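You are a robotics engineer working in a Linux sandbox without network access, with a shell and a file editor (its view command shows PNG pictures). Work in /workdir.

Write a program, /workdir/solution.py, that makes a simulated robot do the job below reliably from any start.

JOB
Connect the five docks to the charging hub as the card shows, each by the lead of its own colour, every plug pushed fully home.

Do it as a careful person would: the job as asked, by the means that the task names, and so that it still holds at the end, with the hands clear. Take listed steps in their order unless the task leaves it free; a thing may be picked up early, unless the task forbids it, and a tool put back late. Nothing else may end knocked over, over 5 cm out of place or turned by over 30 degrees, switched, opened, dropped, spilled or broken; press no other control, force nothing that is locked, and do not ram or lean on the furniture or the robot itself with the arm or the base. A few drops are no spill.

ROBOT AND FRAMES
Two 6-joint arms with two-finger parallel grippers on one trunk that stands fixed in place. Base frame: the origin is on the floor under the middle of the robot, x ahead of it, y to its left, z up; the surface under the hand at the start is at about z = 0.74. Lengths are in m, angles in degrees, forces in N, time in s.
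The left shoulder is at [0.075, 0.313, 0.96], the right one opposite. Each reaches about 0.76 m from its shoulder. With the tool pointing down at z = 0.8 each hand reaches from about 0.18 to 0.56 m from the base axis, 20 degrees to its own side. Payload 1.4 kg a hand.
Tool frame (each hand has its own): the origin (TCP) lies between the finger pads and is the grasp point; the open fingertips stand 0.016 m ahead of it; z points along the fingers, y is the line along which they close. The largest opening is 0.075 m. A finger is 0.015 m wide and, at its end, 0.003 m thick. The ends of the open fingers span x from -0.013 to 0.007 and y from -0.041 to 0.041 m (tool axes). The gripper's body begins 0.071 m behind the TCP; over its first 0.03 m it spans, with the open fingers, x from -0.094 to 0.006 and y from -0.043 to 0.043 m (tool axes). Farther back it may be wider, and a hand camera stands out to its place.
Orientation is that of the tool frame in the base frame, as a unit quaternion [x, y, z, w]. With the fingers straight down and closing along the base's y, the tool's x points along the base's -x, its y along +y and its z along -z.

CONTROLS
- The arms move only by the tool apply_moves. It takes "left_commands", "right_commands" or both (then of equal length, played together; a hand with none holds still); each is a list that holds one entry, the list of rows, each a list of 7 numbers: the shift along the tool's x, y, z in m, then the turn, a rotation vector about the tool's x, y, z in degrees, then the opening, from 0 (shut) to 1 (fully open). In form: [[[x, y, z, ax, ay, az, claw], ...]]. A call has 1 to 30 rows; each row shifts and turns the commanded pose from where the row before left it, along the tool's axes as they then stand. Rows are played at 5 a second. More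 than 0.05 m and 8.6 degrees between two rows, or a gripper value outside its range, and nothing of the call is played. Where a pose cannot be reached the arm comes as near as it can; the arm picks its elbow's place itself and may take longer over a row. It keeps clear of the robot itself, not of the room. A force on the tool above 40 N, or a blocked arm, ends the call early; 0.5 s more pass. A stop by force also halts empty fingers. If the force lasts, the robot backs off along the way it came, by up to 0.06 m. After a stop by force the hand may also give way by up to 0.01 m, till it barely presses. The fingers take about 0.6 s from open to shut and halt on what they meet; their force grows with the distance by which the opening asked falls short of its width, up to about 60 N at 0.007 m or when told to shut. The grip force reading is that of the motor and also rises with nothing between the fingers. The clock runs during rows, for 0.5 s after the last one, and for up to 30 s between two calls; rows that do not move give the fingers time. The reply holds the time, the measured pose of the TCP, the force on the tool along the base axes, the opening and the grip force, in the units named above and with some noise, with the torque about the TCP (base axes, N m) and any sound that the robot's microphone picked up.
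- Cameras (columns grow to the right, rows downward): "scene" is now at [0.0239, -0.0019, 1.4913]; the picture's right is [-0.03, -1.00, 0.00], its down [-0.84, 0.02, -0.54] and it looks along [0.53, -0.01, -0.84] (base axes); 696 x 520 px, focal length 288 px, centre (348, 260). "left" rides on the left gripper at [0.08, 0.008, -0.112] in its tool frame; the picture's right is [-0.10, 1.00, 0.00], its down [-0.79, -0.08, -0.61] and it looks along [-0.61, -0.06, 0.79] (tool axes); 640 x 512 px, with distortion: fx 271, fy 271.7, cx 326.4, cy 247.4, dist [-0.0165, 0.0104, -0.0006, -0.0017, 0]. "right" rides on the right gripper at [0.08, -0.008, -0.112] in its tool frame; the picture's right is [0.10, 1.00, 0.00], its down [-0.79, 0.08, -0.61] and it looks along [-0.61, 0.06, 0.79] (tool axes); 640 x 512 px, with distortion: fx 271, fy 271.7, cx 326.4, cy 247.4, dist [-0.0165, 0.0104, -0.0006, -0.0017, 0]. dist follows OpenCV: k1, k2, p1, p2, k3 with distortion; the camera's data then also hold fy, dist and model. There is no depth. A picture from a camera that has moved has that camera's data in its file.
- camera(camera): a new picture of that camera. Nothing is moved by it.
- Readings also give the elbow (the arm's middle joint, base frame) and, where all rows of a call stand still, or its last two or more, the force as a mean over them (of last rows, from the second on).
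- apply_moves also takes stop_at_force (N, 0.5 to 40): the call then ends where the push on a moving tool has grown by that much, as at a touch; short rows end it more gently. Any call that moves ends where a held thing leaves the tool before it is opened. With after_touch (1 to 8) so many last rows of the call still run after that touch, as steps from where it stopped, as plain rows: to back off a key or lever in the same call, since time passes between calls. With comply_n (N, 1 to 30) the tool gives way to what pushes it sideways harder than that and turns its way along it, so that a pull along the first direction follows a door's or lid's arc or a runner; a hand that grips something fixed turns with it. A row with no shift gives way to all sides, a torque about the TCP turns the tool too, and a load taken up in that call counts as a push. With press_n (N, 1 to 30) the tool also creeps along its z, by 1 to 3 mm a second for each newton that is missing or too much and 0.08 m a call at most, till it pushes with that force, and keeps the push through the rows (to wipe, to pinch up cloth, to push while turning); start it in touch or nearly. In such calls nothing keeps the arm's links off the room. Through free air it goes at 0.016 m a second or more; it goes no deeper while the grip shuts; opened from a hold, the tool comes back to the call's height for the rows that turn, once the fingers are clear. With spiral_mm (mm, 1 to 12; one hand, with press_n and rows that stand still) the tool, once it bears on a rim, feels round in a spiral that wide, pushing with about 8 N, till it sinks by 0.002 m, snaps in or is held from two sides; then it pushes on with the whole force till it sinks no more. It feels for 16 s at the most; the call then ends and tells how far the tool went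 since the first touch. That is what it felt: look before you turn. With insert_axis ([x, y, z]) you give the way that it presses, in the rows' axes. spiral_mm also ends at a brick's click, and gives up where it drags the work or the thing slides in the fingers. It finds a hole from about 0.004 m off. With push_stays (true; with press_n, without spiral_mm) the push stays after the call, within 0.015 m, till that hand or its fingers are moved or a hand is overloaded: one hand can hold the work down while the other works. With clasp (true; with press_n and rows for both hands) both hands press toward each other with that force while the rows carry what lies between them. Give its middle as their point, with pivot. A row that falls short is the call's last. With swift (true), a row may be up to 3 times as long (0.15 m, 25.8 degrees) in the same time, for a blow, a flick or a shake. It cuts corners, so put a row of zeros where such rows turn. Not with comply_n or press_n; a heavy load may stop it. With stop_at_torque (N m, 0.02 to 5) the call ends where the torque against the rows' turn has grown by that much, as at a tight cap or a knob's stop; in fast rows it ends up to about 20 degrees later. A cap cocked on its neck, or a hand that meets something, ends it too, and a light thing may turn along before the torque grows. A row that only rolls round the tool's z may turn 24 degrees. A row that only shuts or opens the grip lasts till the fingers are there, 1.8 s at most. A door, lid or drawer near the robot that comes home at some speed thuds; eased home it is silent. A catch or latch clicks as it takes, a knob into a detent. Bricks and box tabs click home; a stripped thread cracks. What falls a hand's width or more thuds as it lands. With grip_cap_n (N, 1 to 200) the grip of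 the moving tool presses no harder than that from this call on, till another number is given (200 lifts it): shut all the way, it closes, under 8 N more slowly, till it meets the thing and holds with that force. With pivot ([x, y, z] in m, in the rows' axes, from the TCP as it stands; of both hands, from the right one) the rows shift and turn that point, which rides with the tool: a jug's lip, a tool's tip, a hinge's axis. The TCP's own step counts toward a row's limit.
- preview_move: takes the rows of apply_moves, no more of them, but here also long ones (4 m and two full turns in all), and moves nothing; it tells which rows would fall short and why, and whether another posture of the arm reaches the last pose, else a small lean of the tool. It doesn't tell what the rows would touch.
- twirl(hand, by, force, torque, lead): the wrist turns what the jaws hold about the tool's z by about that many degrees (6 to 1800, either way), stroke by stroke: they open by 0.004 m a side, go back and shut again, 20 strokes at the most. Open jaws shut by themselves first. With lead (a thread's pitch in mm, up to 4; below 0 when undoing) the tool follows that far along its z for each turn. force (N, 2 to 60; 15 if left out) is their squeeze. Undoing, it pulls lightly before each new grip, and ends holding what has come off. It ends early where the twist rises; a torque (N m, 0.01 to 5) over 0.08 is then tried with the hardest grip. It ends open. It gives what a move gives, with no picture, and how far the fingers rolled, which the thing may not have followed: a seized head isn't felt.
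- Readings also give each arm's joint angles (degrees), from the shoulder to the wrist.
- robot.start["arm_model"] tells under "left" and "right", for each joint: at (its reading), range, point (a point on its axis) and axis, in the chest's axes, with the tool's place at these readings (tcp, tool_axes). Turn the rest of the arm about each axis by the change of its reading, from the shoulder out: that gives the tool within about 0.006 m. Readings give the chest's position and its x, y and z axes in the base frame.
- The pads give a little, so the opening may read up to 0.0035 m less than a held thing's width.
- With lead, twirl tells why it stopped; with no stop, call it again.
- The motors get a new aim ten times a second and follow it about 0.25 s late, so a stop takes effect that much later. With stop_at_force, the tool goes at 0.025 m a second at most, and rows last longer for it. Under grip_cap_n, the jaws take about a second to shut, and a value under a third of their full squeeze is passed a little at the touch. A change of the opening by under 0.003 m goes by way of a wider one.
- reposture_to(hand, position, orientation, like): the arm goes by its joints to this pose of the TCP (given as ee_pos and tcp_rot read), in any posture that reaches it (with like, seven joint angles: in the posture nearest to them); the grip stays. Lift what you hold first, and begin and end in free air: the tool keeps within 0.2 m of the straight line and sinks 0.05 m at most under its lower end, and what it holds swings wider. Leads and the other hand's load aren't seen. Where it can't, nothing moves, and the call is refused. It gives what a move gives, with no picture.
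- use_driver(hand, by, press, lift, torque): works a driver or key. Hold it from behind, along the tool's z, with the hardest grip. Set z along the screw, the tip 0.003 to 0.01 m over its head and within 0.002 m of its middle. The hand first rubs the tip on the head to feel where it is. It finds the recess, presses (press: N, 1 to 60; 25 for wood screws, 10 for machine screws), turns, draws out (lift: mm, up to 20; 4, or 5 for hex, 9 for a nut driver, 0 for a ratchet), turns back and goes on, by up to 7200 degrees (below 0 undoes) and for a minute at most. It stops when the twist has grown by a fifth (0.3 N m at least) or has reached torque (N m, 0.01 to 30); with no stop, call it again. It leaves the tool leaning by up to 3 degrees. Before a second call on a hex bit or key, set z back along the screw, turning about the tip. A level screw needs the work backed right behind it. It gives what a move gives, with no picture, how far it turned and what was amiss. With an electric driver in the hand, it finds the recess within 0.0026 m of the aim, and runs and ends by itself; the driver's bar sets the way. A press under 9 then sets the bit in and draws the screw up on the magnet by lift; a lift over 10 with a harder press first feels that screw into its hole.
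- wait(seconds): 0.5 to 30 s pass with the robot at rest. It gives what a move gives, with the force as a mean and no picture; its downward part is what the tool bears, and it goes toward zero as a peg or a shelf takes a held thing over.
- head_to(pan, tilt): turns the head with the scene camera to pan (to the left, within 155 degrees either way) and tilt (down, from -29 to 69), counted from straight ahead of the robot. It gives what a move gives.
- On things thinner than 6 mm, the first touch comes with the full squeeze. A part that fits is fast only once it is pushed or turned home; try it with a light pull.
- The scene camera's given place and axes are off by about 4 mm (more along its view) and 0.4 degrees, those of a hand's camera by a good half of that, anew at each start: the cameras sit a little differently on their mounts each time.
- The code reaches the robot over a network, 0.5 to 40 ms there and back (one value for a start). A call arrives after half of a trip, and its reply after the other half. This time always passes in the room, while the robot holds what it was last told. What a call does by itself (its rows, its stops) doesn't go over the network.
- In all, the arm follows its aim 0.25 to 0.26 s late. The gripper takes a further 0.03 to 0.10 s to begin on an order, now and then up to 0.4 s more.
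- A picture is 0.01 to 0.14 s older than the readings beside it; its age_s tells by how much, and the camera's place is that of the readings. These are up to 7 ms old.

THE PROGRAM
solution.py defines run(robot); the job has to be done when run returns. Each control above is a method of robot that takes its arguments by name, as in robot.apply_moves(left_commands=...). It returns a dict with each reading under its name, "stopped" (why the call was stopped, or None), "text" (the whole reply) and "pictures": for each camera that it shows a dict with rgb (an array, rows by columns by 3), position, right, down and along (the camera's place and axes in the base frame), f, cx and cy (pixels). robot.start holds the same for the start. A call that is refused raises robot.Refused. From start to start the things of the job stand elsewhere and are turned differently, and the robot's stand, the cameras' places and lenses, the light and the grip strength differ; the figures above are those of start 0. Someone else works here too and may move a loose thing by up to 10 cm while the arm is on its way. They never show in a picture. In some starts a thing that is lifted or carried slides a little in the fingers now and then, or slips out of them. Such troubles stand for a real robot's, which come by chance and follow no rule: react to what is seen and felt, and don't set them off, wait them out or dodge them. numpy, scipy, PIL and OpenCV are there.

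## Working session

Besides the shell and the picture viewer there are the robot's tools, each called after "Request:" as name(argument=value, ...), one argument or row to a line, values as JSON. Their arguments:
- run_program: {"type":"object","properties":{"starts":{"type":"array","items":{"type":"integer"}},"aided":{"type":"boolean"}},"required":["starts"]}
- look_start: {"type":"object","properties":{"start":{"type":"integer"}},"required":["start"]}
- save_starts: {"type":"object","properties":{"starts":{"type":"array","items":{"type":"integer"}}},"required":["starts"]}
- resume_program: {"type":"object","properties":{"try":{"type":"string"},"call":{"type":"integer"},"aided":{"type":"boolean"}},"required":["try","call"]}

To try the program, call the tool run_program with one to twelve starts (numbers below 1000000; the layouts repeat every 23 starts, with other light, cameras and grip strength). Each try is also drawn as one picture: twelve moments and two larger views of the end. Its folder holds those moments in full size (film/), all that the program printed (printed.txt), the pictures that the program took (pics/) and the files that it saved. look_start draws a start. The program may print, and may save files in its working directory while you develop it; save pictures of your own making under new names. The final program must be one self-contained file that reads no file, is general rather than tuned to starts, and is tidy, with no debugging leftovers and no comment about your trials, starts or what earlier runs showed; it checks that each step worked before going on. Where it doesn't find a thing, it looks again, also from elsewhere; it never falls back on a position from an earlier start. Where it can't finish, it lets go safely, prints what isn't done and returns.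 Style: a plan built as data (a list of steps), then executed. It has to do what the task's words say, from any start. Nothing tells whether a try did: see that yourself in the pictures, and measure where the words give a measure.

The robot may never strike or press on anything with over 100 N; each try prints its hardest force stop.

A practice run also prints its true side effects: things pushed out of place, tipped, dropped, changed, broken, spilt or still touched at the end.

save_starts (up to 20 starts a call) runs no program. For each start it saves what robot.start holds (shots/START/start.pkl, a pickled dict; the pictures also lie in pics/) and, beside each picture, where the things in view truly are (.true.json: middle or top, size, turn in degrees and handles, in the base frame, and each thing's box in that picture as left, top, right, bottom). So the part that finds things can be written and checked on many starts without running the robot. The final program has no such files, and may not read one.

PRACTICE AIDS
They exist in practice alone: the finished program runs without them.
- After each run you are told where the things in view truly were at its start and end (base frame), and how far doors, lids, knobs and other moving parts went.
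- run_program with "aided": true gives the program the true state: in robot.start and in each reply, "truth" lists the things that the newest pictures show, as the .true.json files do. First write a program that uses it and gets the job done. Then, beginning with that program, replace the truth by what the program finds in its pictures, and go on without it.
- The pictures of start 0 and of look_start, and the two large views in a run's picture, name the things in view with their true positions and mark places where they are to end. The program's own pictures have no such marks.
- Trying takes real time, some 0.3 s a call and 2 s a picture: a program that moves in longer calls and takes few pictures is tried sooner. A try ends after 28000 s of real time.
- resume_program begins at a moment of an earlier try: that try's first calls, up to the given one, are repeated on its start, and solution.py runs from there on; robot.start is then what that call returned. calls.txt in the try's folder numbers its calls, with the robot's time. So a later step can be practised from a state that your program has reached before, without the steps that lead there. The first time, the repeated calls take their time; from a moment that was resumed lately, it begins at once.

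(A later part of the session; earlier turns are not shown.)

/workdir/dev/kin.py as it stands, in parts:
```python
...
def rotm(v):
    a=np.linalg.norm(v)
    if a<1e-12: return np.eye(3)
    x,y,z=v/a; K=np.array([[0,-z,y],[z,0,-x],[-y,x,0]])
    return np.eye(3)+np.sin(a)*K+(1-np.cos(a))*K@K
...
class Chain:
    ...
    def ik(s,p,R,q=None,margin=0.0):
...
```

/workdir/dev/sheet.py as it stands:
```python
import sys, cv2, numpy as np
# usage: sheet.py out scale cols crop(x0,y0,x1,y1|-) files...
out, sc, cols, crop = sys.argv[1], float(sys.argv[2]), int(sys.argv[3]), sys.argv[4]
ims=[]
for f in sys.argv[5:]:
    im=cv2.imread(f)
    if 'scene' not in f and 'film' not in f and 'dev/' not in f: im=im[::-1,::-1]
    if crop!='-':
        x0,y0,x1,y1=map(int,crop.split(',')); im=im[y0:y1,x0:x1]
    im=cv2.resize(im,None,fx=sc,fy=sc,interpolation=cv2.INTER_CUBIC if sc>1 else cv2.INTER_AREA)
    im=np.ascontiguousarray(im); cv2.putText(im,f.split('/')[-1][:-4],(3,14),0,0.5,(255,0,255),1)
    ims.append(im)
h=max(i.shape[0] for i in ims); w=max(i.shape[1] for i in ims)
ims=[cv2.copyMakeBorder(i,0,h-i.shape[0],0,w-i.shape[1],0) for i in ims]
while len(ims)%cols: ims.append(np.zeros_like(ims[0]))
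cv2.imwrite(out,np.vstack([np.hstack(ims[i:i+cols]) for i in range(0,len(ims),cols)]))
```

```bash
cd /workdir; cat > dev/t2.py <<'E'
import sys; sys.path.insert(0,'dev')
from kin import *; from base import down
import pickle
np.set_printoptions(linewidth=200,suppress=True)
for run in sys.argv[1:]:
  st,log=pickle.load(open(f'runs/{run}/log.pkl','rb'))
  C={h:Chain(st,h) for h in ('left','right')}
  cmd={h:(np.array(st[h+'_ee_pos']),Rot.from_quat(st[h+'_tcp_rot']).as_matrix()) for h in C}
  prev={h:C[h].at for h in C}
  for i,(n,kw,r) in enumerate(log):
    if n=='apply_moves':
        h='left' if 'left_commands' in kw else 'right'
        p,R=cmd[h]
        for row in kw[h+'_commands'][0]:
            p=p+R@row[:3]; R=R@rotm(np.radians(row[3:6]))
        cmd[h]=p,R
        q=np.radians(np.array(r[h+'_joint angles'])[J]); qc,e=C[h].ik(p,R,q)
        if 20<i<100 or len(sys.argv)>2: print(i,h[0],'cmd',p.round(3),'err',((r[h+'_ee_pos']-p)*1000).round(1),'dq',np.degrees(q-prev[h]).round(1),'lag',np.degrees(qc-q).round(1), r[h+'_contact_force'])
        prev[h]=q
E
python3 dev/t2.py 005_start10
```

```text
21 r cmd [0.44  0.03  0.785] err [-5.1 -4.8  2.3] dq [  1.1  18.2 -13.5 -16.8   6.4  -8.1] lag [ 0.3  1.3 -1.5 -0.6  0.7 -0.7] [-1.8, -2.1, -0.3]
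23 r cmd [ 0.338 -0.1    0.826] err [ 3.9  2.2 -4.6] dq [ -9.3 -22.8  27.3   9.  -10.5   4.4] lag [-0.5 -1.3  0.8  0.5 -1.   0.2] [2.0, 0.9, -0.5]
25 r cmd [ 0.44  -0.2    0.785] err [1.9 0.3 8.3] dq [-18.1   0.9  11.1 -33.   -0.1 -29.8] lag [-0.3  1.2  0.7 -1.7 -1.  -1.3] [1.1, 0.8, 1.9]
27 r cmd [ 0.375 -0.3    0.815] err [ 2.1  0.1 -2.9] dq [-16.5 -17.   18.   -1.5  -8.  -14.3] lag [-0.3 -0.9  0.2  0.8 -0.9 -0.9] [1.0, -0.1, 0.2]
29 r cmd [ 0.36 -0.35  0.8 ] err [-0.4  2.9  2. ] dq [ -15.2   14.1  -19.9   41.5  -25.9 -106.8] lag [-0.2  0.9 -0.6  0.6  0.6 -1.2] [-1.8, 1.1, -0.3]
31 r cmd [ 0.42 -0.43  0.8 ] err [2.8 2.7 3.8] dq [ -9.1  13.5 -22.4   7.9   0.2  -0.5] lag [-0.4  1.3 -1.2  1.3  0.3  0.1] [-1.0, 0.3, -0.1]
33 r cmd [ 0.5  -0.47  0.8 ] err [1.5 2.3 7.3] dq [ -0.4  16.4 -30.3   9.8  -0.1   9.7] lag [-0.5  1.9 -1.8  1.1 -0.3  0.8] [-3.0, 1.9, -1.0]
35 r cmd [ 0.36 -0.37  0.86] err [ 0.1  0.4 -2.9] dq [  5.8 -43.4  55.9 -24.3   1.6  34.1] lag [ 0.3 -1.1  0.6 -0.6  0.8  1.1] [0.8, -1.7, -0.4]
37 r cmd [ 0.43  -0.21   0.785] err [-7.3 -1.   1.4] dq [ 33.9  14.4   3.7 -35.8  30.   74.7] lag [ 0.1  1.2 -1.  -0.7  0.7  0.8] [-1.8, 0.5, -0.6]
38 r cmd [ 0.43  -0.21   0.788] err [-6.4 -1.  -1.1] dq [ 0.   0.   0.  -0.1  0.   0.3] lag [ 0.1  0.7 -1.2  0.   0.7  0.5] [-0.9, -0.3, 0.4]
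40 r cmd [ 0.43  -0.21   0.791] err [-5.3 -0.9 -3.3] dq [ 0.  -0.1 -0.2  0.   0.   0. ] lag [ 0.1  0.3 -1.2  0.7  0.7  0.5] [-1.4, -1.1, 0.4]
41 r cmd [ 0.43  -0.21   0.794] err [-4.1 -0.8 -5.3] dq [-0.1  0.  -0.2  0.1  0.   0. ] lag [ 0.2 -0.2 -1.1  1.3  0.7  0.5] [-0.9, -0.2, -0.8]
43 r cmd [ 0.43  -0.21   0.797] err [-5.1 -0.9 -7.9] dq [ 0.   0.  -0.3  0.8  0.   0. ] lag [ 0.2 -0.7 -1.   1.2  0.7  0.5] [0.3, -0.5, -0.6]
44 r cmd [ 0.43 -0.21  0.8 ] err [ -7.3  -1.3 -11. ] dq [ 0.  -0.1  0.   0.7  0.   0. ] lag [ 0.2 -1.1 -1.2  1.1  0.7  0.5] [0.0, -1.0, -1.5]
46 r cmd [ 0.43  -0.21   0.797] err [-7.3 -1.2 -8.1] dq [0.1 0.  0.  0.  0.  0. ] lag [ 0.1 -0.6 -1.   0.5  0.7  0.5] [0.3, -0.9, -0.6]
47 r cmd [ 0.43  -0.21   0.794] err [-7.2 -1.1 -5.3] dq [ 0.   0.   0.  -0.1  0.   0. ] lag [ 0.1 -0.1 -0.8 -0.1  0.7  0.5] [-0.6, -0.3, -0.4]
49 r cmd [ 0.43  -0.21   0.791] err [-6.  -0.6 -1.9] dq [ 0.   0.1  0.  -0.3  0.1  0. ] lag [ 0.1  0.3 -0.7 -0.5  0.6  0.5] [-0.2, -0.6, -0.9]
50 r cmd [ 0.43  -0.21   0.788] err [-3.4 -0.2  1.8] dq [ 0.   0.   0.  -0.6  0.   0. ] lag [ 0.1  0.8 -0.5 -0.6  0.6  0.5] [-0.2, -0.1, 0.6]
52 r cmd [ 0.43  -0.21   0.785] err [-2.2  0.3  3.5] dq [ 0.   0.4  0.  -0.7  0.   0. ] lag [ 0.1  0.9 -0.3 -0.5  0.6  0.5] [-1.2, -0.1, 1.0]
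53 r cmd [ 0.43  -0.21   0.782] err [-1.1  0.9  4.7] dq [ 0.1  0.3  0.  -0.5  0.   0. ] lag [-0.   1.1 -0.2 -0.7  0.6  0.5] [-0.7, 0.1, 1.3]
55 r cmd [ 0.43  -0.21   0.779] err [-0.5  1.4  4.5] dq [ 0.   0.7  0.  -0.8  0.   0.1] lag [-0.   0.9 -0.  -0.6  0.6  0.4] [-0.7, 0.5, 0.8]
56 r cmd [ 0.43  -0.21   0.776] err [0.6 1.5 5.8] dq [ 0.   0.4  0.  -0.5  0.   0. ] lag [-0.   1.   0.1 -0.7  0.6  0.4] [-0.5, -0.2, 0.7]
58 r cmd [ 0.43  -0.21   0.773] err [0.8 1.5 5.2] dq [ 0.   0.7  0.  -0.6  0.   0. ] lag [-0.   0.9  0.2 -0.8  0.6  0.4] [-0.7, -0.8, 1.4]
59 r cmd [ 0.43 -0.21  0.77] err [2.4 2.2 6.7] dq [ 0.   0.4  0.1 -0.8  0.   0. ] lag [-0.   1.   0.2 -0.7  0.6  0.4] [-0.2, -0.3, 0.9]
61 r cmd [ 0.43  -0.21   0.773] err [2.6 1.9 3.9] dq [-0.1 -0.1  0.   0.   0.   0. ] lag [ 0.1  0.6  0.1 -0.   0.6  0.4] [0.4, -0.2, 0.6]
62 r cmd [ 0.43  -0.21   0.776] err [2.6 1.7 1.1] dq [ 0.   0.  -0.1  0.1  0.   0. ] lag [0.1 0.  0.1 0.6 0.6 0.4] [0.3, -0.5, 0.2]
64 r cmd [ 0.43  -0.21   0.779] err [ 1.6  2.1 -1.8] dq [ 0.1 -0.1  0.   0.2  0.   0. ] lag [-0.  -0.4 -0.   1.   0.6  0.4] [-0.8, 0.3, -1.1]
65 r cmd [ 0.43  -0.21   0.782] err [-1.5  1.2 -5.5] dq [0.  0.  0.  0.9 0.  0. ] lag [-0.  -0.9 -0.2  0.8  0.6  0.4] [0.9, -0.2, -2.3]
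67 r cmd [ 0.43  -0.21   0.785] err [-2.3  0.4 -7.8] dq [-0.1 -0.2  0.   0.4  0.   0. ] lag [ 0.1 -1.2 -0.3  1.1  0.6  0.4] [1.7, 0.6, -1.1]
68 r cmd [ 0.43  -0.207  0.785] err [-3.4 -2.2 -8.1] dq [0.2 0.  0.  0.3 0.1 0.3] lag [ 0.4 -1.1 -0.6  0.9  0.7  0.5] [1.2, 0.2, -1.6]
69 r cmd [ 0.43  -0.204  0.785] err [-4.2 -2.9 -8.1] dq [0.4 0.  0.  0.1 0.2 0.3] lag [ 0.5 -1.  -0.8  1.   0.7  0.7] [0.2, -0.5, -1.8]
70 r cmd [ 0.43  -0.201  0.785] err [-5.5 -2.  -8.1] dq [ 0.7  0.  -0.1  0.2  0.4  0.5] lag [ 0.2 -0.8 -0.9  0.9  0.6  0.6] [-0.1, -0.1, -1.0]
71 r cmd [ 0.43  -0.198  0.785] err [-5.5 -2.8 -7.3] dq [ 0.4  0.  -0.2  0.2  0.2  0.4] lag [ 0.3 -0.7 -1.   0.9  0.6  0.6] [-1.0, -0.5, -0.9]
72 r cmd [ 0.43  -0.195  0.785] err [-4.7 -2.4 -6.6] dq [ 0.4  0.  -0.2  0.   0.2  0.5] lag [ 0.4 -0.5 -1.1  1.1  0.6  0.5] [-0.5, -0.4, -0.4]
73 r cmd [ 0.43  -0.198  0.785] err [-4.4  0.2 -6.5] dq [0. 0. 0. 0. 0. 0.] lag [-0.1 -0.7 -0.8  0.9  0.4  0.1] [0.0, -0.4, -0.4]
74 r cmd [ 0.43  -0.201  0.785] err [-3.8  1.5 -6.1] dq [-0.3 -0.1  0.   0.   0.  -0.1] lag [-0.3 -0.7 -0.5  0.7  0.2 -0.2] [-0.3, 1.0, -1.0]
75 r cmd [ 0.43  -0.204  0.785] err [-3.2  2.1 -6.4] dq [-0.3  0.   0.   0.   0.   0. ] lag [-0.4 -0.9 -0.3  0.6 -0.1 -0.6] [0.8, 0.7, -1.6]
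76 r cmd [ 0.43  -0.207  0.785] err [-2.2  1.4 -6.2] dq [-0.6  0.   0.   0.  -0.1 -0.5] lag [-0.3 -1.  -0.1  0.4 -0.2 -0.6] [0.0, 0.5, -1.6]
77 r cmd [ 0.43  -0.21   0.785] err [-1.3  1.1 -6. ] dq [-0.5  0.   0.   0.   0.  -0.4] lag [-0.3 -1.1  0.2  0.3 -0.4 -0.6] [0.1, 0.1, -0.5]
78 r cmd [ 0.43  -0.213  0.785] err [-0.3  0.9 -5.3] dq [-0.5 -0.1  0.   0.  -0.1 -0.5] lag [-0.3 -1.2  0.4  0.1 -0.6 -0.5] [1.3, 1.0, -0.6]
79 r cmd [ 0.43  -0.216  0.785] err [ 0.8  1.2 -4.1] dq [-0.5 -0.2  0.   0.  -0.3 -0.4] lag [-0.3 -1.1  0.6 -0.  -0.5 -0.6] [0.9, 1.6, -1.0]
80 r cmd [ 0.43  -0.219  0.785] err [ 0.5  1.  -4.3] dq [-0.5 -0.1  0.1  0.  -0.2 -0.5] lag [-0.3 -1.1  0.7 -0.2 -0.6 -0.5] [1.0, -0.5, -1.3]
81 r cmd [ 0.43  -0.222  0.785] err [-2.1  0.5 -5.5] dq [-0.5 -0.2  0.6  0.  -0.3 -0.4] lag [-0.3 -1.   0.3 -0.3 -0.5 -0.6] [1.3, 1.9, -1.1]
82 r cmd [ 0.43  -0.225  0.785] err [-1.6  0.9 -4.2] dq [-0.5 -0.2  0.1  0.  -0.2 -0.4] lag [-0.3 -0.9  0.4 -0.4 -0.5 -0.6] [1.9, 0.5, -0.3]
83 r cmd [ 0.43  -0.222  0.785] err [-1.9 -1.1 -4.4] dq [0.2 0.  0.  0.  0.  0. ] lag [ 0.  -0.8  0.2 -0.3 -0.3 -0.2] [1.2, 0.7, -1.1]
84 r cmd [ 0.43  -0.219  0.785] err [-1.9 -3.  -4.4] dq [0.2 0.  0.  0.  0.  0.1] lag [ 0.3 -0.7  0.  -0.2 -0.1  0.2] [1.1, 0.7, -1.0]
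85 r cmd [ 0.43  -0.216  0.785] err [-2.8 -2.8 -4.5] dq [0.5 0.  0.  0.  0.1 0.1] lag [ 0.3 -0.6 -0.2 -0.   0.1  0.5] [0.5, -0.1, -0.4]
86 r cmd [ 0.43  -0.213  0.785] err [-3.5 -2.  -4.3] dq [0.5 0.  0.  0.  0.  0.4] lag [ 0.3 -0.5 -0.4  0.1  0.3  0.6] [-0.4, 0.4, -0.7]
87 r cmd [ 0.43  -0.21   0.785] err [-3.9 -2.3 -4.3] dq [0.4 0.  0.  0.  0.  0.4] lag [ 0.4 -0.3 -0.6  0.3  0.6  0.6] [0.0, -0.3, 0.6]
88 r cmd [ 0.433 -0.21   0.785] err [-6.1 -2.3 -4.1] dq [ 0.   0.  -0.1  0.   0.   0. ] lag [ 0.2  0.1 -1.3  0.5  0.5  0.5] [-1.4, -0.1, -0.2]
89 r cmd [ 0.436 -0.21   0.785] err [-3.3 -0.6 -0.7] dq [ 0.   0.  -0.9  0.   0.   0. ] lag [ 0.1  0.6 -1.1  0.8  0.4  0.4] [-2.6, -0.2, 0.9]
90 r cmd [ 0.439 -0.21   0.785] err [-2.  -0.1  2.2] dq [-0.1  0.  -0.6  0.   0.   0. ] lag [ 0.1  1.1 -1.3  1.1  0.4  0.2] [-2.0, -1.2, 0.8]
91 r cmd [ 0.442 -0.21   0.785] err [-0.3  1.   3.8] dq [ 0.   0.4 -1.   0.3  0.   0. ] lag [-0.   1.1 -1.1  1.1  0.3  0.1] [-2.2, -0.6, 0.4]
92 r cmd [ 0.445 -0.21   0.785] err [-0.   0.8  4. ] dq [-0.1  0.5 -0.9  0.4  0.   0. ] lag [-0.1  1.1 -0.9  1.   0.3  0. ] [-1.9, 0.0, 1.7]
93 r cmd [ 0.442 -0.21   0.785] err [2.7 1.8 4.1] dq [0.1 0.  0.  0.1 0.  0. ] lag [-0.   0.6 -0.2  0.6  0.3  0.1] [-0.1, -0.7, 0.4]
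94 r cmd [ 0.439 -0.21   0.785] err [4.9 1.6 3.7] dq [ 0.  -0.1  0.1  0.   0.   0. ] lag [0.1 0.3 0.5 0.3 0.4 0.2] [0.4, 0.3, 0.0]
95 r cmd [ 0.436 -0.21   0.785] err [ 2.   0.6 -0. ] dq [0.1 0.  0.9 0.  0.  0. ] lag [ 0.1 -0.2  0.4  0.   0.4  0.4] [1.2, 0.4, 0.3]
96 r cmd [ 0.433 -0.21   0.785] err [-0.1 -0.5 -3. ] dq [0.  0.  0.7 0.  0.  0. ] lag [ 0.2 -0.7  0.4 -0.3  0.5  0.5] [0.7, 0.9, 0.2]
97 r cmd [ 0.43  -0.21   0.785] err [-0.5 -1.  -4.9] dq [0.1 0.  0.5 0.  0.  0.1] lag [ 0.3 -1.1  0.7 -0.5  0.6  0.5] [0.8, 0.9, -1.0]
98 r cmd [ 0.427 -0.21   0.785] err [-2.3 -1.6 -6.7] dq [ 0.1 -0.3  0.9 -0.2  0.   0.1] lag [ 0.3 -1.3  0.5 -0.6  0.6  0.5] [2.1, 0.3, -1.0]
99 r cmd [ 0.424 -0.21   0.785] err [-2.3 -2.2 -6.1] dq [ 0.  -0.6  0.8 -0.2  0.   0. ] lag [ 0.5 -1.2  0.5 -0.7  0.7  0.6] [1.8, -0.1, -0.2]
```

```bash
cd /workdir; P=runs/005_start21/pics; ls $P | grep png | tr '\n' ' '; python3 dev/sheet.py dev/v.png 0.75 4 - $(ls $P/*_left.png | tail -16 | sed -n '1p;2p;3p;4p;7p;9p;13p;15p')
```

```text
000_left.png 000_right.png 000_scene.png 004_scene.png 007_right.png 009_right.png 012_right.png 014_right.png 016_right.png 018_right.png 021_right.png 023_right.png 025_right.png 027_right.png 030_right.png 032_right.png 035_right.png 037_right.png 039_right.png 041_right.png 045_right.png 048_right.png 051_right.png 055_right.png 058_right.png 061_right.png 065_right.png 068_right.png 071_right.png 075_right.png 128_left.png 130_left.png 132_left.png 134_left.png 137_left.png 139_left.png 141_left.png 143_left.png 146_left.png 148_left.png 150_left.png 152_left.png 155_left.png 157_left.png 159_left.png 161_left.png 
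```

View /workdir/dev/v.png

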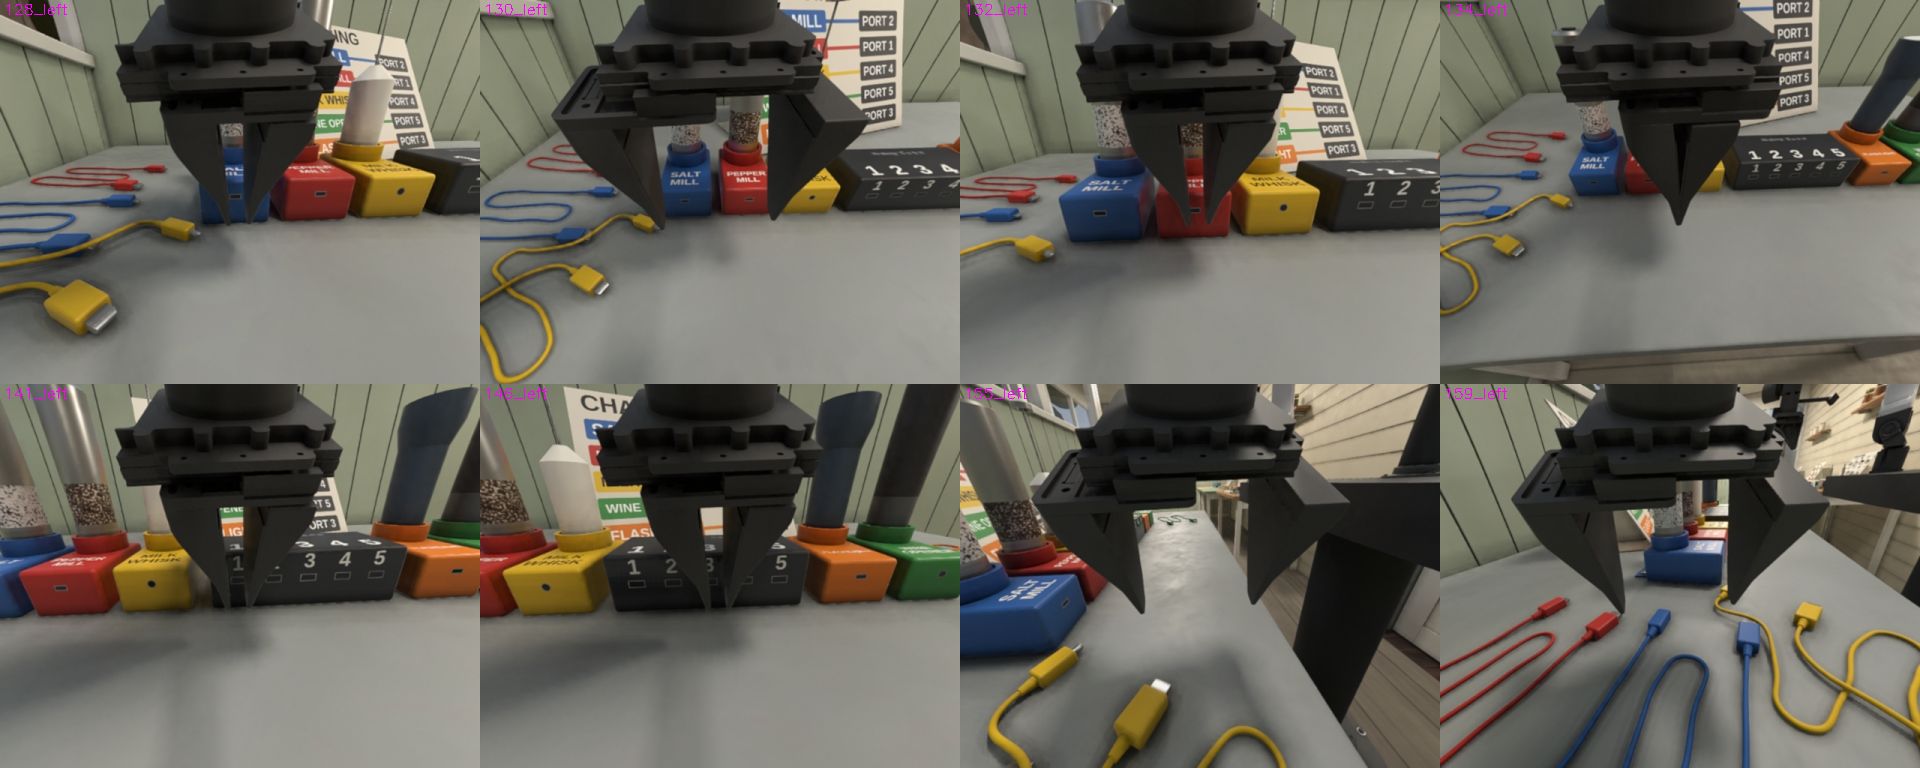

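```bash
cd /workdir; python3 - <<'E'
import cv2, numpy as np
P='runs/005_start21/pics/'
def c(f):
    im=cv2.imread(P+f)[::-1,::-1][0:320,80:560].astype(np.float32)/255
    im=(np.clip(im*2.2,0,1)**0.8*255).astype(np.uint8)
    im=cv2.resize(im,None,fx=2,fy=2,interpolation=cv2.INTER_CUBIC)
    for x in range(80,560,40): cv2.putText(im,str(x),((x-80)*2,12),0,0.4,(255,0,255)); cv2.line(im,((x-80)*2,14),((x-80)*2,24),(255,0,255))
    for y in range(0,320,40): cv2.putText(im,str(y),(12,y*2+4),0,0.4,(255,0,255)); cv2.line(im,(0,y*2),(10,y*2),(255,0,255))
    return im
a=[c('155_left.png'),c('134_left.png'),c('035_right.png'),c('014_right.png')]
cv2.imwrite('dev/v.png',np.vstack([np.hstack(a[i:i+2]) for i in (0,2)]))
E
```

```text
(no output)
```

View /workdir/dev/v.png

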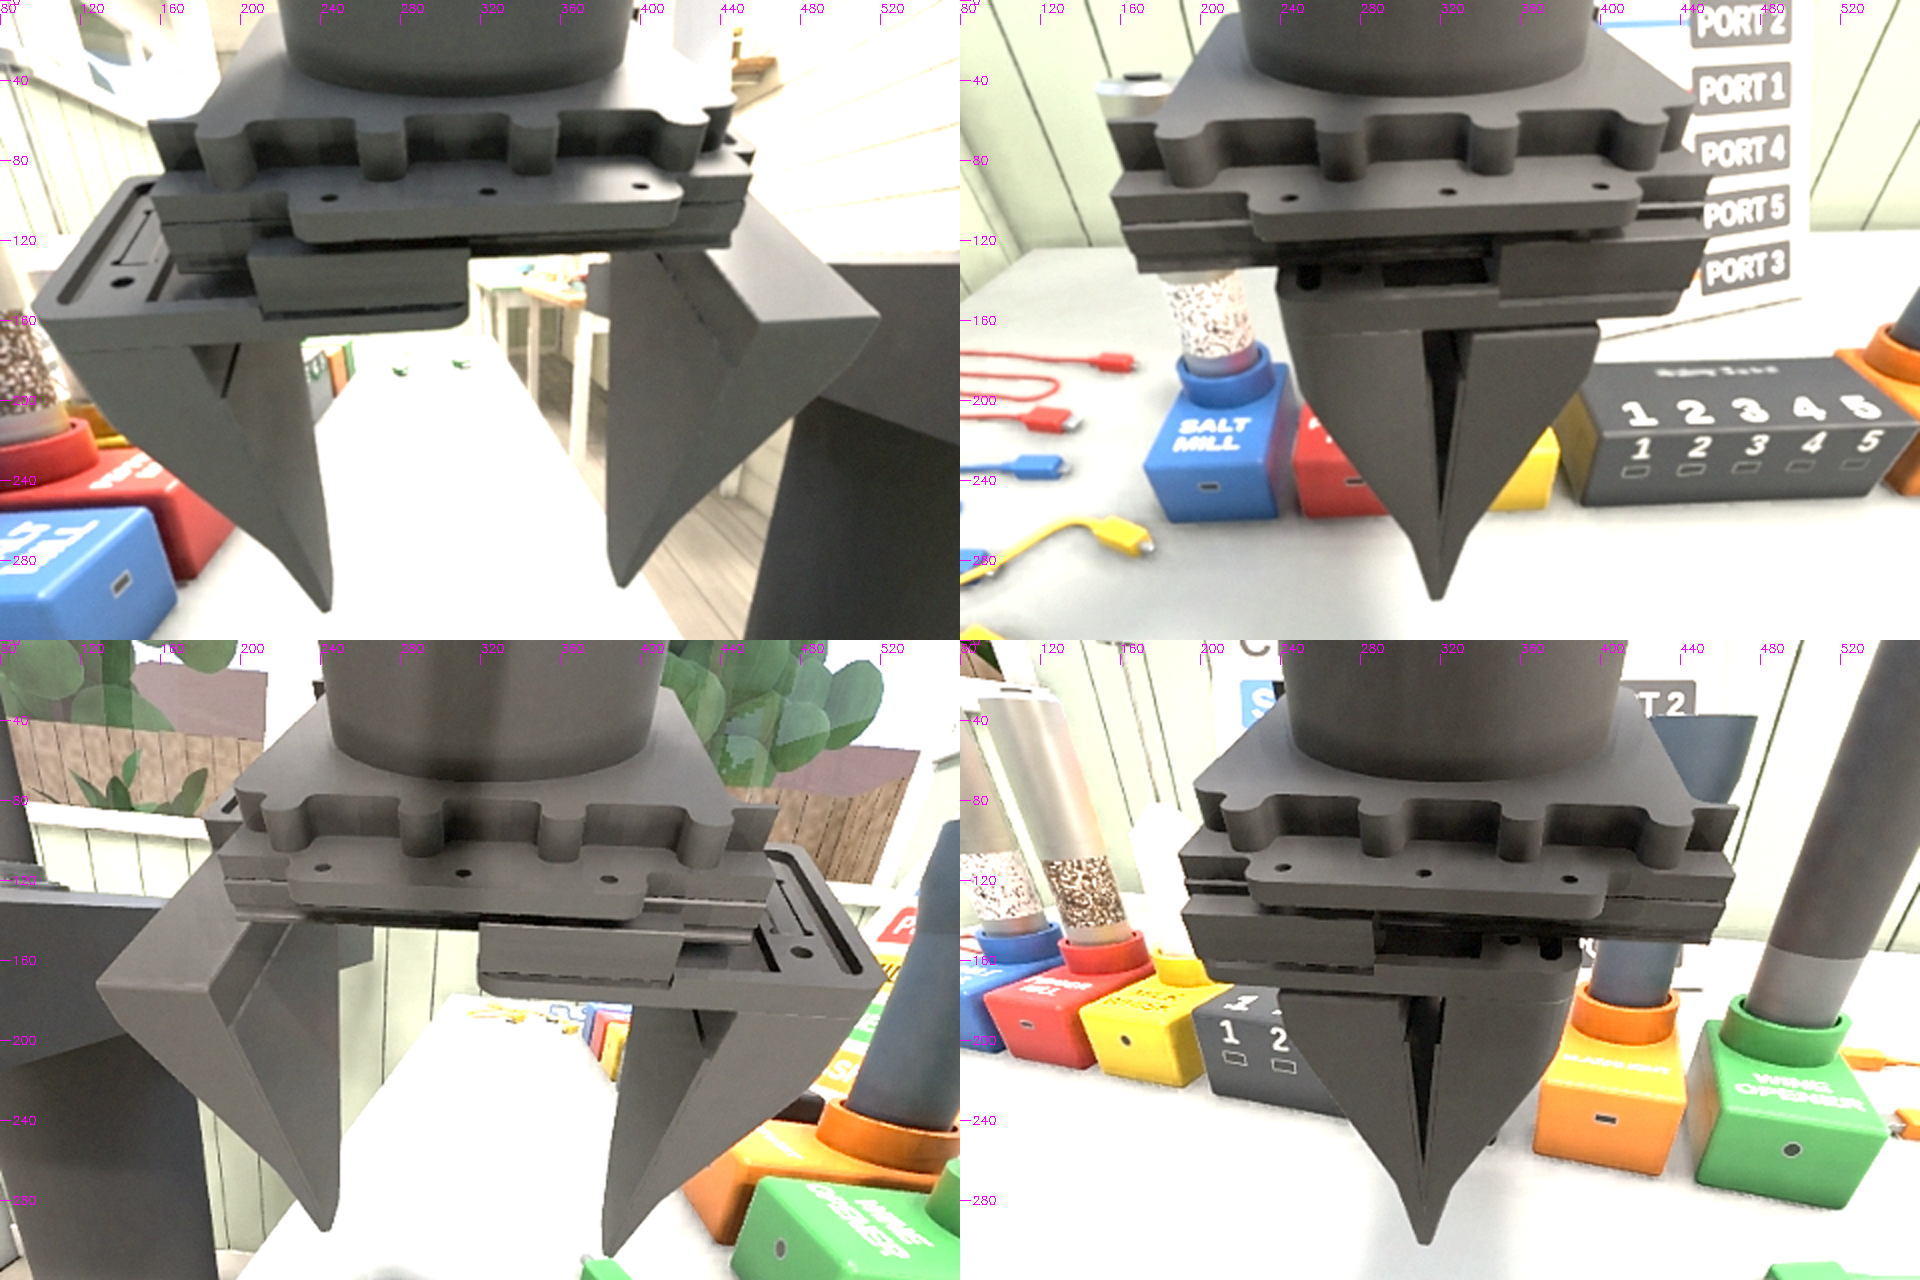

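```bash
cd /workdir; cat > dev/vis.py <<'E'
import numpy as np, cv2
from kin import rotm, rotv, Rot
class View:
    def __init__(s,pic):
        s.rgb=pic['rgb']
        s.R=Rot.from_matrix(np.array([pic['right'],pic['down'],pic['along']]).T).as_matrix(); s.p=np.array(pic['position'],float)
        s.K=np.array([[pic['f'],0,pic['cx']],[0,pic.get('fy',pic['f']),pic['cy']],[0,0,1.]])
        s.dist=np.array(pic.get('dist',np.zeros(5)),float)
    def project(s,P,R=None,p=None):
        c=(np.asarray(P)-(s.p if p is None else p))@(s.R if R is None else R)
        z=np.maximum(c[...,2],1e-3); x=c[...,0]/z; y=c[...,1]/z
        r2=np.minimum(x*x+y*y,4); k1,k2,p1,p2,k3=s.dist
        g=1+r2*(k1+r2*(k2+r2*k3))
        xd=x*g+2*p1*x*y+p2*(r2+2*x*x); yd=y*g+p1*(r2+2*y*y)+2*p2*x*y
        return np.stack([s.K[0,0]*xd+s.K[0,2],s.K[1,1]*yd+s.K[1,2]],-1)
    def rays(s,uv):
        uv=np.asarray(uv,float); xy=cv2.undistortPoints(uv.reshape(-1,1,2),s.K,s.dist).reshape(-1,2)
        return (np.c_[xy,np.ones(len(xy))]@s.R.T).reshape(uv.shape[:-1]+(3,))
    def on_plane(s,uv,z):
        d=s.rays(uv); return s.p+d*((z-s.p[2])/np.minimum(d[...,2],-1e-3))[...,None]
E
cat > dev/t3.py <<'E'
import sys; sys.path.insert(0,'dev')
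from vis import *
import pickle
np.set_printoptions(linewidth=200,suppress=True)
for i in (0,10,21,8,5):
  st=pickle.load(open(f'shots/{i}/start.pkl','rb'))
  for h in ('left','right'):
    v=View(st['pictures'][h]); p=np.array(st[h+'_ee_pos']); R=Rot.from_quat(st[h+'_tcp_rot']).as_matrix()
    v.p=R.T@(v.p-p); v.R=R.T@v.R
    print(i,h,v.p.round(4),v.R.T.round(3).tolist(),v.K[0,0],v.dist[:2])
    if i==21 and h=='left':
        for n,a,b,s in [('tipL',(243,305),(317,300),1),('tipR',(391,293),(320,300),-1),('kneeL',(216,275),(299,269),1),('kneeR',(418,263),(335,266),-1),('topR',(519,158),(398,165),-1),('topL',(98,158),(238,150),1),('inTopR',(460,161),(337,167),-1),('inL',(175,174),(311,166),1)]:
            da=v.rays(np.array([639-a[0],511-a[1]])); db=v.rays(np.array([639-b[0],511-b[1]]))
            sol=np.linalg.lstsq(np.c_[da,-db],np.array([0,s*0.0375,0]),rcond=None)
            print(n,((v.p+db*sol[0][1])*1000).round(1),sol[1])
E
python3 dev/t3.py
```

```text
0 left [ 0.0792  0.0078 -0.112 ] [[-0.099, 0.995, -0.001], [-0.787, -0.079, -0.612], [-0.609, -0.06, 0.791]] 271.0 [-0.0165  0.0104]
0 right [ 0.0797 -0.0074 -0.1118] [[0.096, 0.995, -0.0], [-0.786, 0.075, -0.613], [-0.611, 0.059, 0.79]] 271.0 [-0.0165  0.0104]
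10 left [ 0.0798  0.0077 -0.1123] [[-0.097, 0.995, 0.001], [-0.787, -0.077, -0.612], [-0.609, -0.06, 0.791]] 271.0 [-0.0165  0.0104]
10 right [ 0.081  -0.0083 -0.111 ] [[0.096, 0.995, 0.001], [-0.786, 0.076, -0.613], [-0.61, 0.058, 0.79]] 271.0 [-0.0165  0.0104]
21 left [ 0.0792  0.0075 -0.1124] [[-0.098, 0.995, -0.0], [-0.788, -0.078, -0.611], [-0.608, -0.06, 0.792]] 271.0 [-0.0165  0.0104]
tipL [ 9.9 -1.6  8.6] [0.00000046]
tipR [ 9.4 -3.2  9.7] [0.00000019]
kneeL [  5.2   6.4 -12.7] [0.00000008]
kneeR [  8.6  -9.4 -17.4] [0.00000254]
topR [ 10.6 -24.5 -67.1] [0.00000001]
topL [  7.1  21.1 -72.5] [0.]
inTopR [  9.5  -6.6 -66.9] [0.00000006]
inL [ 11.3   1.2 -68.9] [0.]
21 right [ 0.0788 -0.0078 -0.1118] [[0.095, 0.995, -0.001], [-0.787, 0.075, -0.612], [-0.609, 0.058, 0.791]] 271.0 [-0.0165  0.0104]
8 left [ 0.0791  0.0075 -0.112 ] [[-0.096, 0.995, -0.0], [-0.788, -0.076, -0.611], [-0.608, -0.059, 0.791]] 271.0 [-0.0165  0.0104]
8 right [ 0.0789 -0.0077 -0.1116] [[0.098, 0.995, 0.0], [-0.787, 0.077, -0.612], [-0.609, 0.059, 0.791]] 271.0 [-0.0165  0.0104]
5 left [ 0.0795  0.0075 -0.1121] [[-0.097, 0.995, -0.001], [-0.786, -0.077, -0.614], [-0.611, -0.059, 0.79]] 271.0 [-0.0165  0.0104]
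5 right [ 0.079  -0.0085 -0.112 ] [[0.099, 0.995, -0.0], [-0.786, 0.078, -0.614], [-0.611, 0.061, 0.789]] 271.0 [-0.0165  0.0104]
```

```bash
cd /workdir; cat > dev/t4.py <<'E'
import sys; sys.path.insert(0,'dev')
from vis import *
import pickle
H=np.zeros((3,256,360))
for i in range(23):
  st=pickle.load(open(f'shots/{i}/start.pkl','rb'))
  out=[]
  for k,c in enumerate(('scene','left','right')):
    v=View(st['pictures'][c])
    uv=np.stack(np.meshgrid(np.arange(v.rgb.shape[1]),np.arange(v.rgb.shape[0])),-1).astype(float)
    P=v.on_plane(uv,0.74); m=(P[...,0]>0.33)&(P[...,0]<0.72)&(np.abs(P[...,1]+0.05)<0.48)
    hsv=cv2.cvtColor(v.rgb.astype(np.float32)/255,cv2.COLOR_RGB2HSV)
    m&=hsv[...,2]>0.15
    out.append(np.median(v.rgb[m&(hsv[...,2]>0.3)],axis=0))
    np.add.at(H[k],((hsv[...,1][m]*255).astype(int),hsv[...,0][m].astype(int)%360),1)
  print(i,np.array(out).astype(int).tolist())
H=np.log1p(H); im=(np.vstack([H[0],H[1]+0*H[2]])/H.max()*255).astype(np.uint8)
im=cv2.resize(cv2.applyColorMap(im,cv2.COLORMAP_TURBO),None,fx=3,fy=1.5,interpolation=cv2.INTER_NEAREST)
for x in range(0,360,20): cv2.putText(im,str(x),(x*3,380),0,0.4,(255,255,255))
for y in range(1,10): cv2.putText(im,str(y/10),(900,int(y*25.5*1.5)),0,0.4,(255,255,255));cv2.putText(im,str(y/10),(900,384+int(y*25.5*1.5)),0,0.4,(255,255,255))
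cv2.imwrite('dev/v.png',im)
E
python3 dev/t4.py
```

```text
0 [[153, 149, 141], [166, 165, 156], [164, 158, 151]]
1 [[126, 132, 140], [134, 144, 153], [155, 160, 170]]
2 [[121, 131, 137], [158, 176, 184], [146, 156, 157]]
3 [[127, 130, 130], [133, 143, 145], [138, 139, 135]]
4 [[164, 163, 166], [196, 171, 157], [185, 185, 187]]
5 [[126, 130, 136], [135, 141, 151], [176, 170, 172]]
6 [[120, 130, 133], [151, 153, 155], [134, 133, 130]]
7 [[140, 154, 158], [158, 160, 157], [159, 144, 133]]
8 [[137, 139, 137], [139, 134, 129], [137, 149, 148]]
9 [[123, 124, 120], [163, 159, 150], [148, 149, 144]]
10 [[145, 150, 156], [169, 172, 176], [152, 157, 160]]
11 [[162, 167, 170], [174, 176, 175], [166, 172, 173]]
12 [[150, 154, 151], [189, 193, 190], [164, 175, 174]]
13 [[141, 144, 145], [166, 170, 169], [183, 189, 189]]
14 [[122, 121, 131], [118, 119, 123], [148, 147, 140]]
15 [[129, 137, 145], [154, 157, 160], [159, 172, 176]]
16 [[132, 136, 130], [160, 157, 155], [150, 154, 155]]
17 [[134, 135, 134], [151, 161, 163], [139, 153, 160]]
18 [[181, 186, 182], [174, 184, 182], [227, 227, 219]]
19 [[146, 148, 146], [150, 153, 153], [170, 167, 164]]
20 [[163, 162, 153], [167, 167, 159], [185, 187, 177]]
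21 [[138, 131, 122], [171, 163, 152], [148, 143, 136]]
22 [[142, 148, 152], [131, 138, 142], [152, 155, 159]]
```

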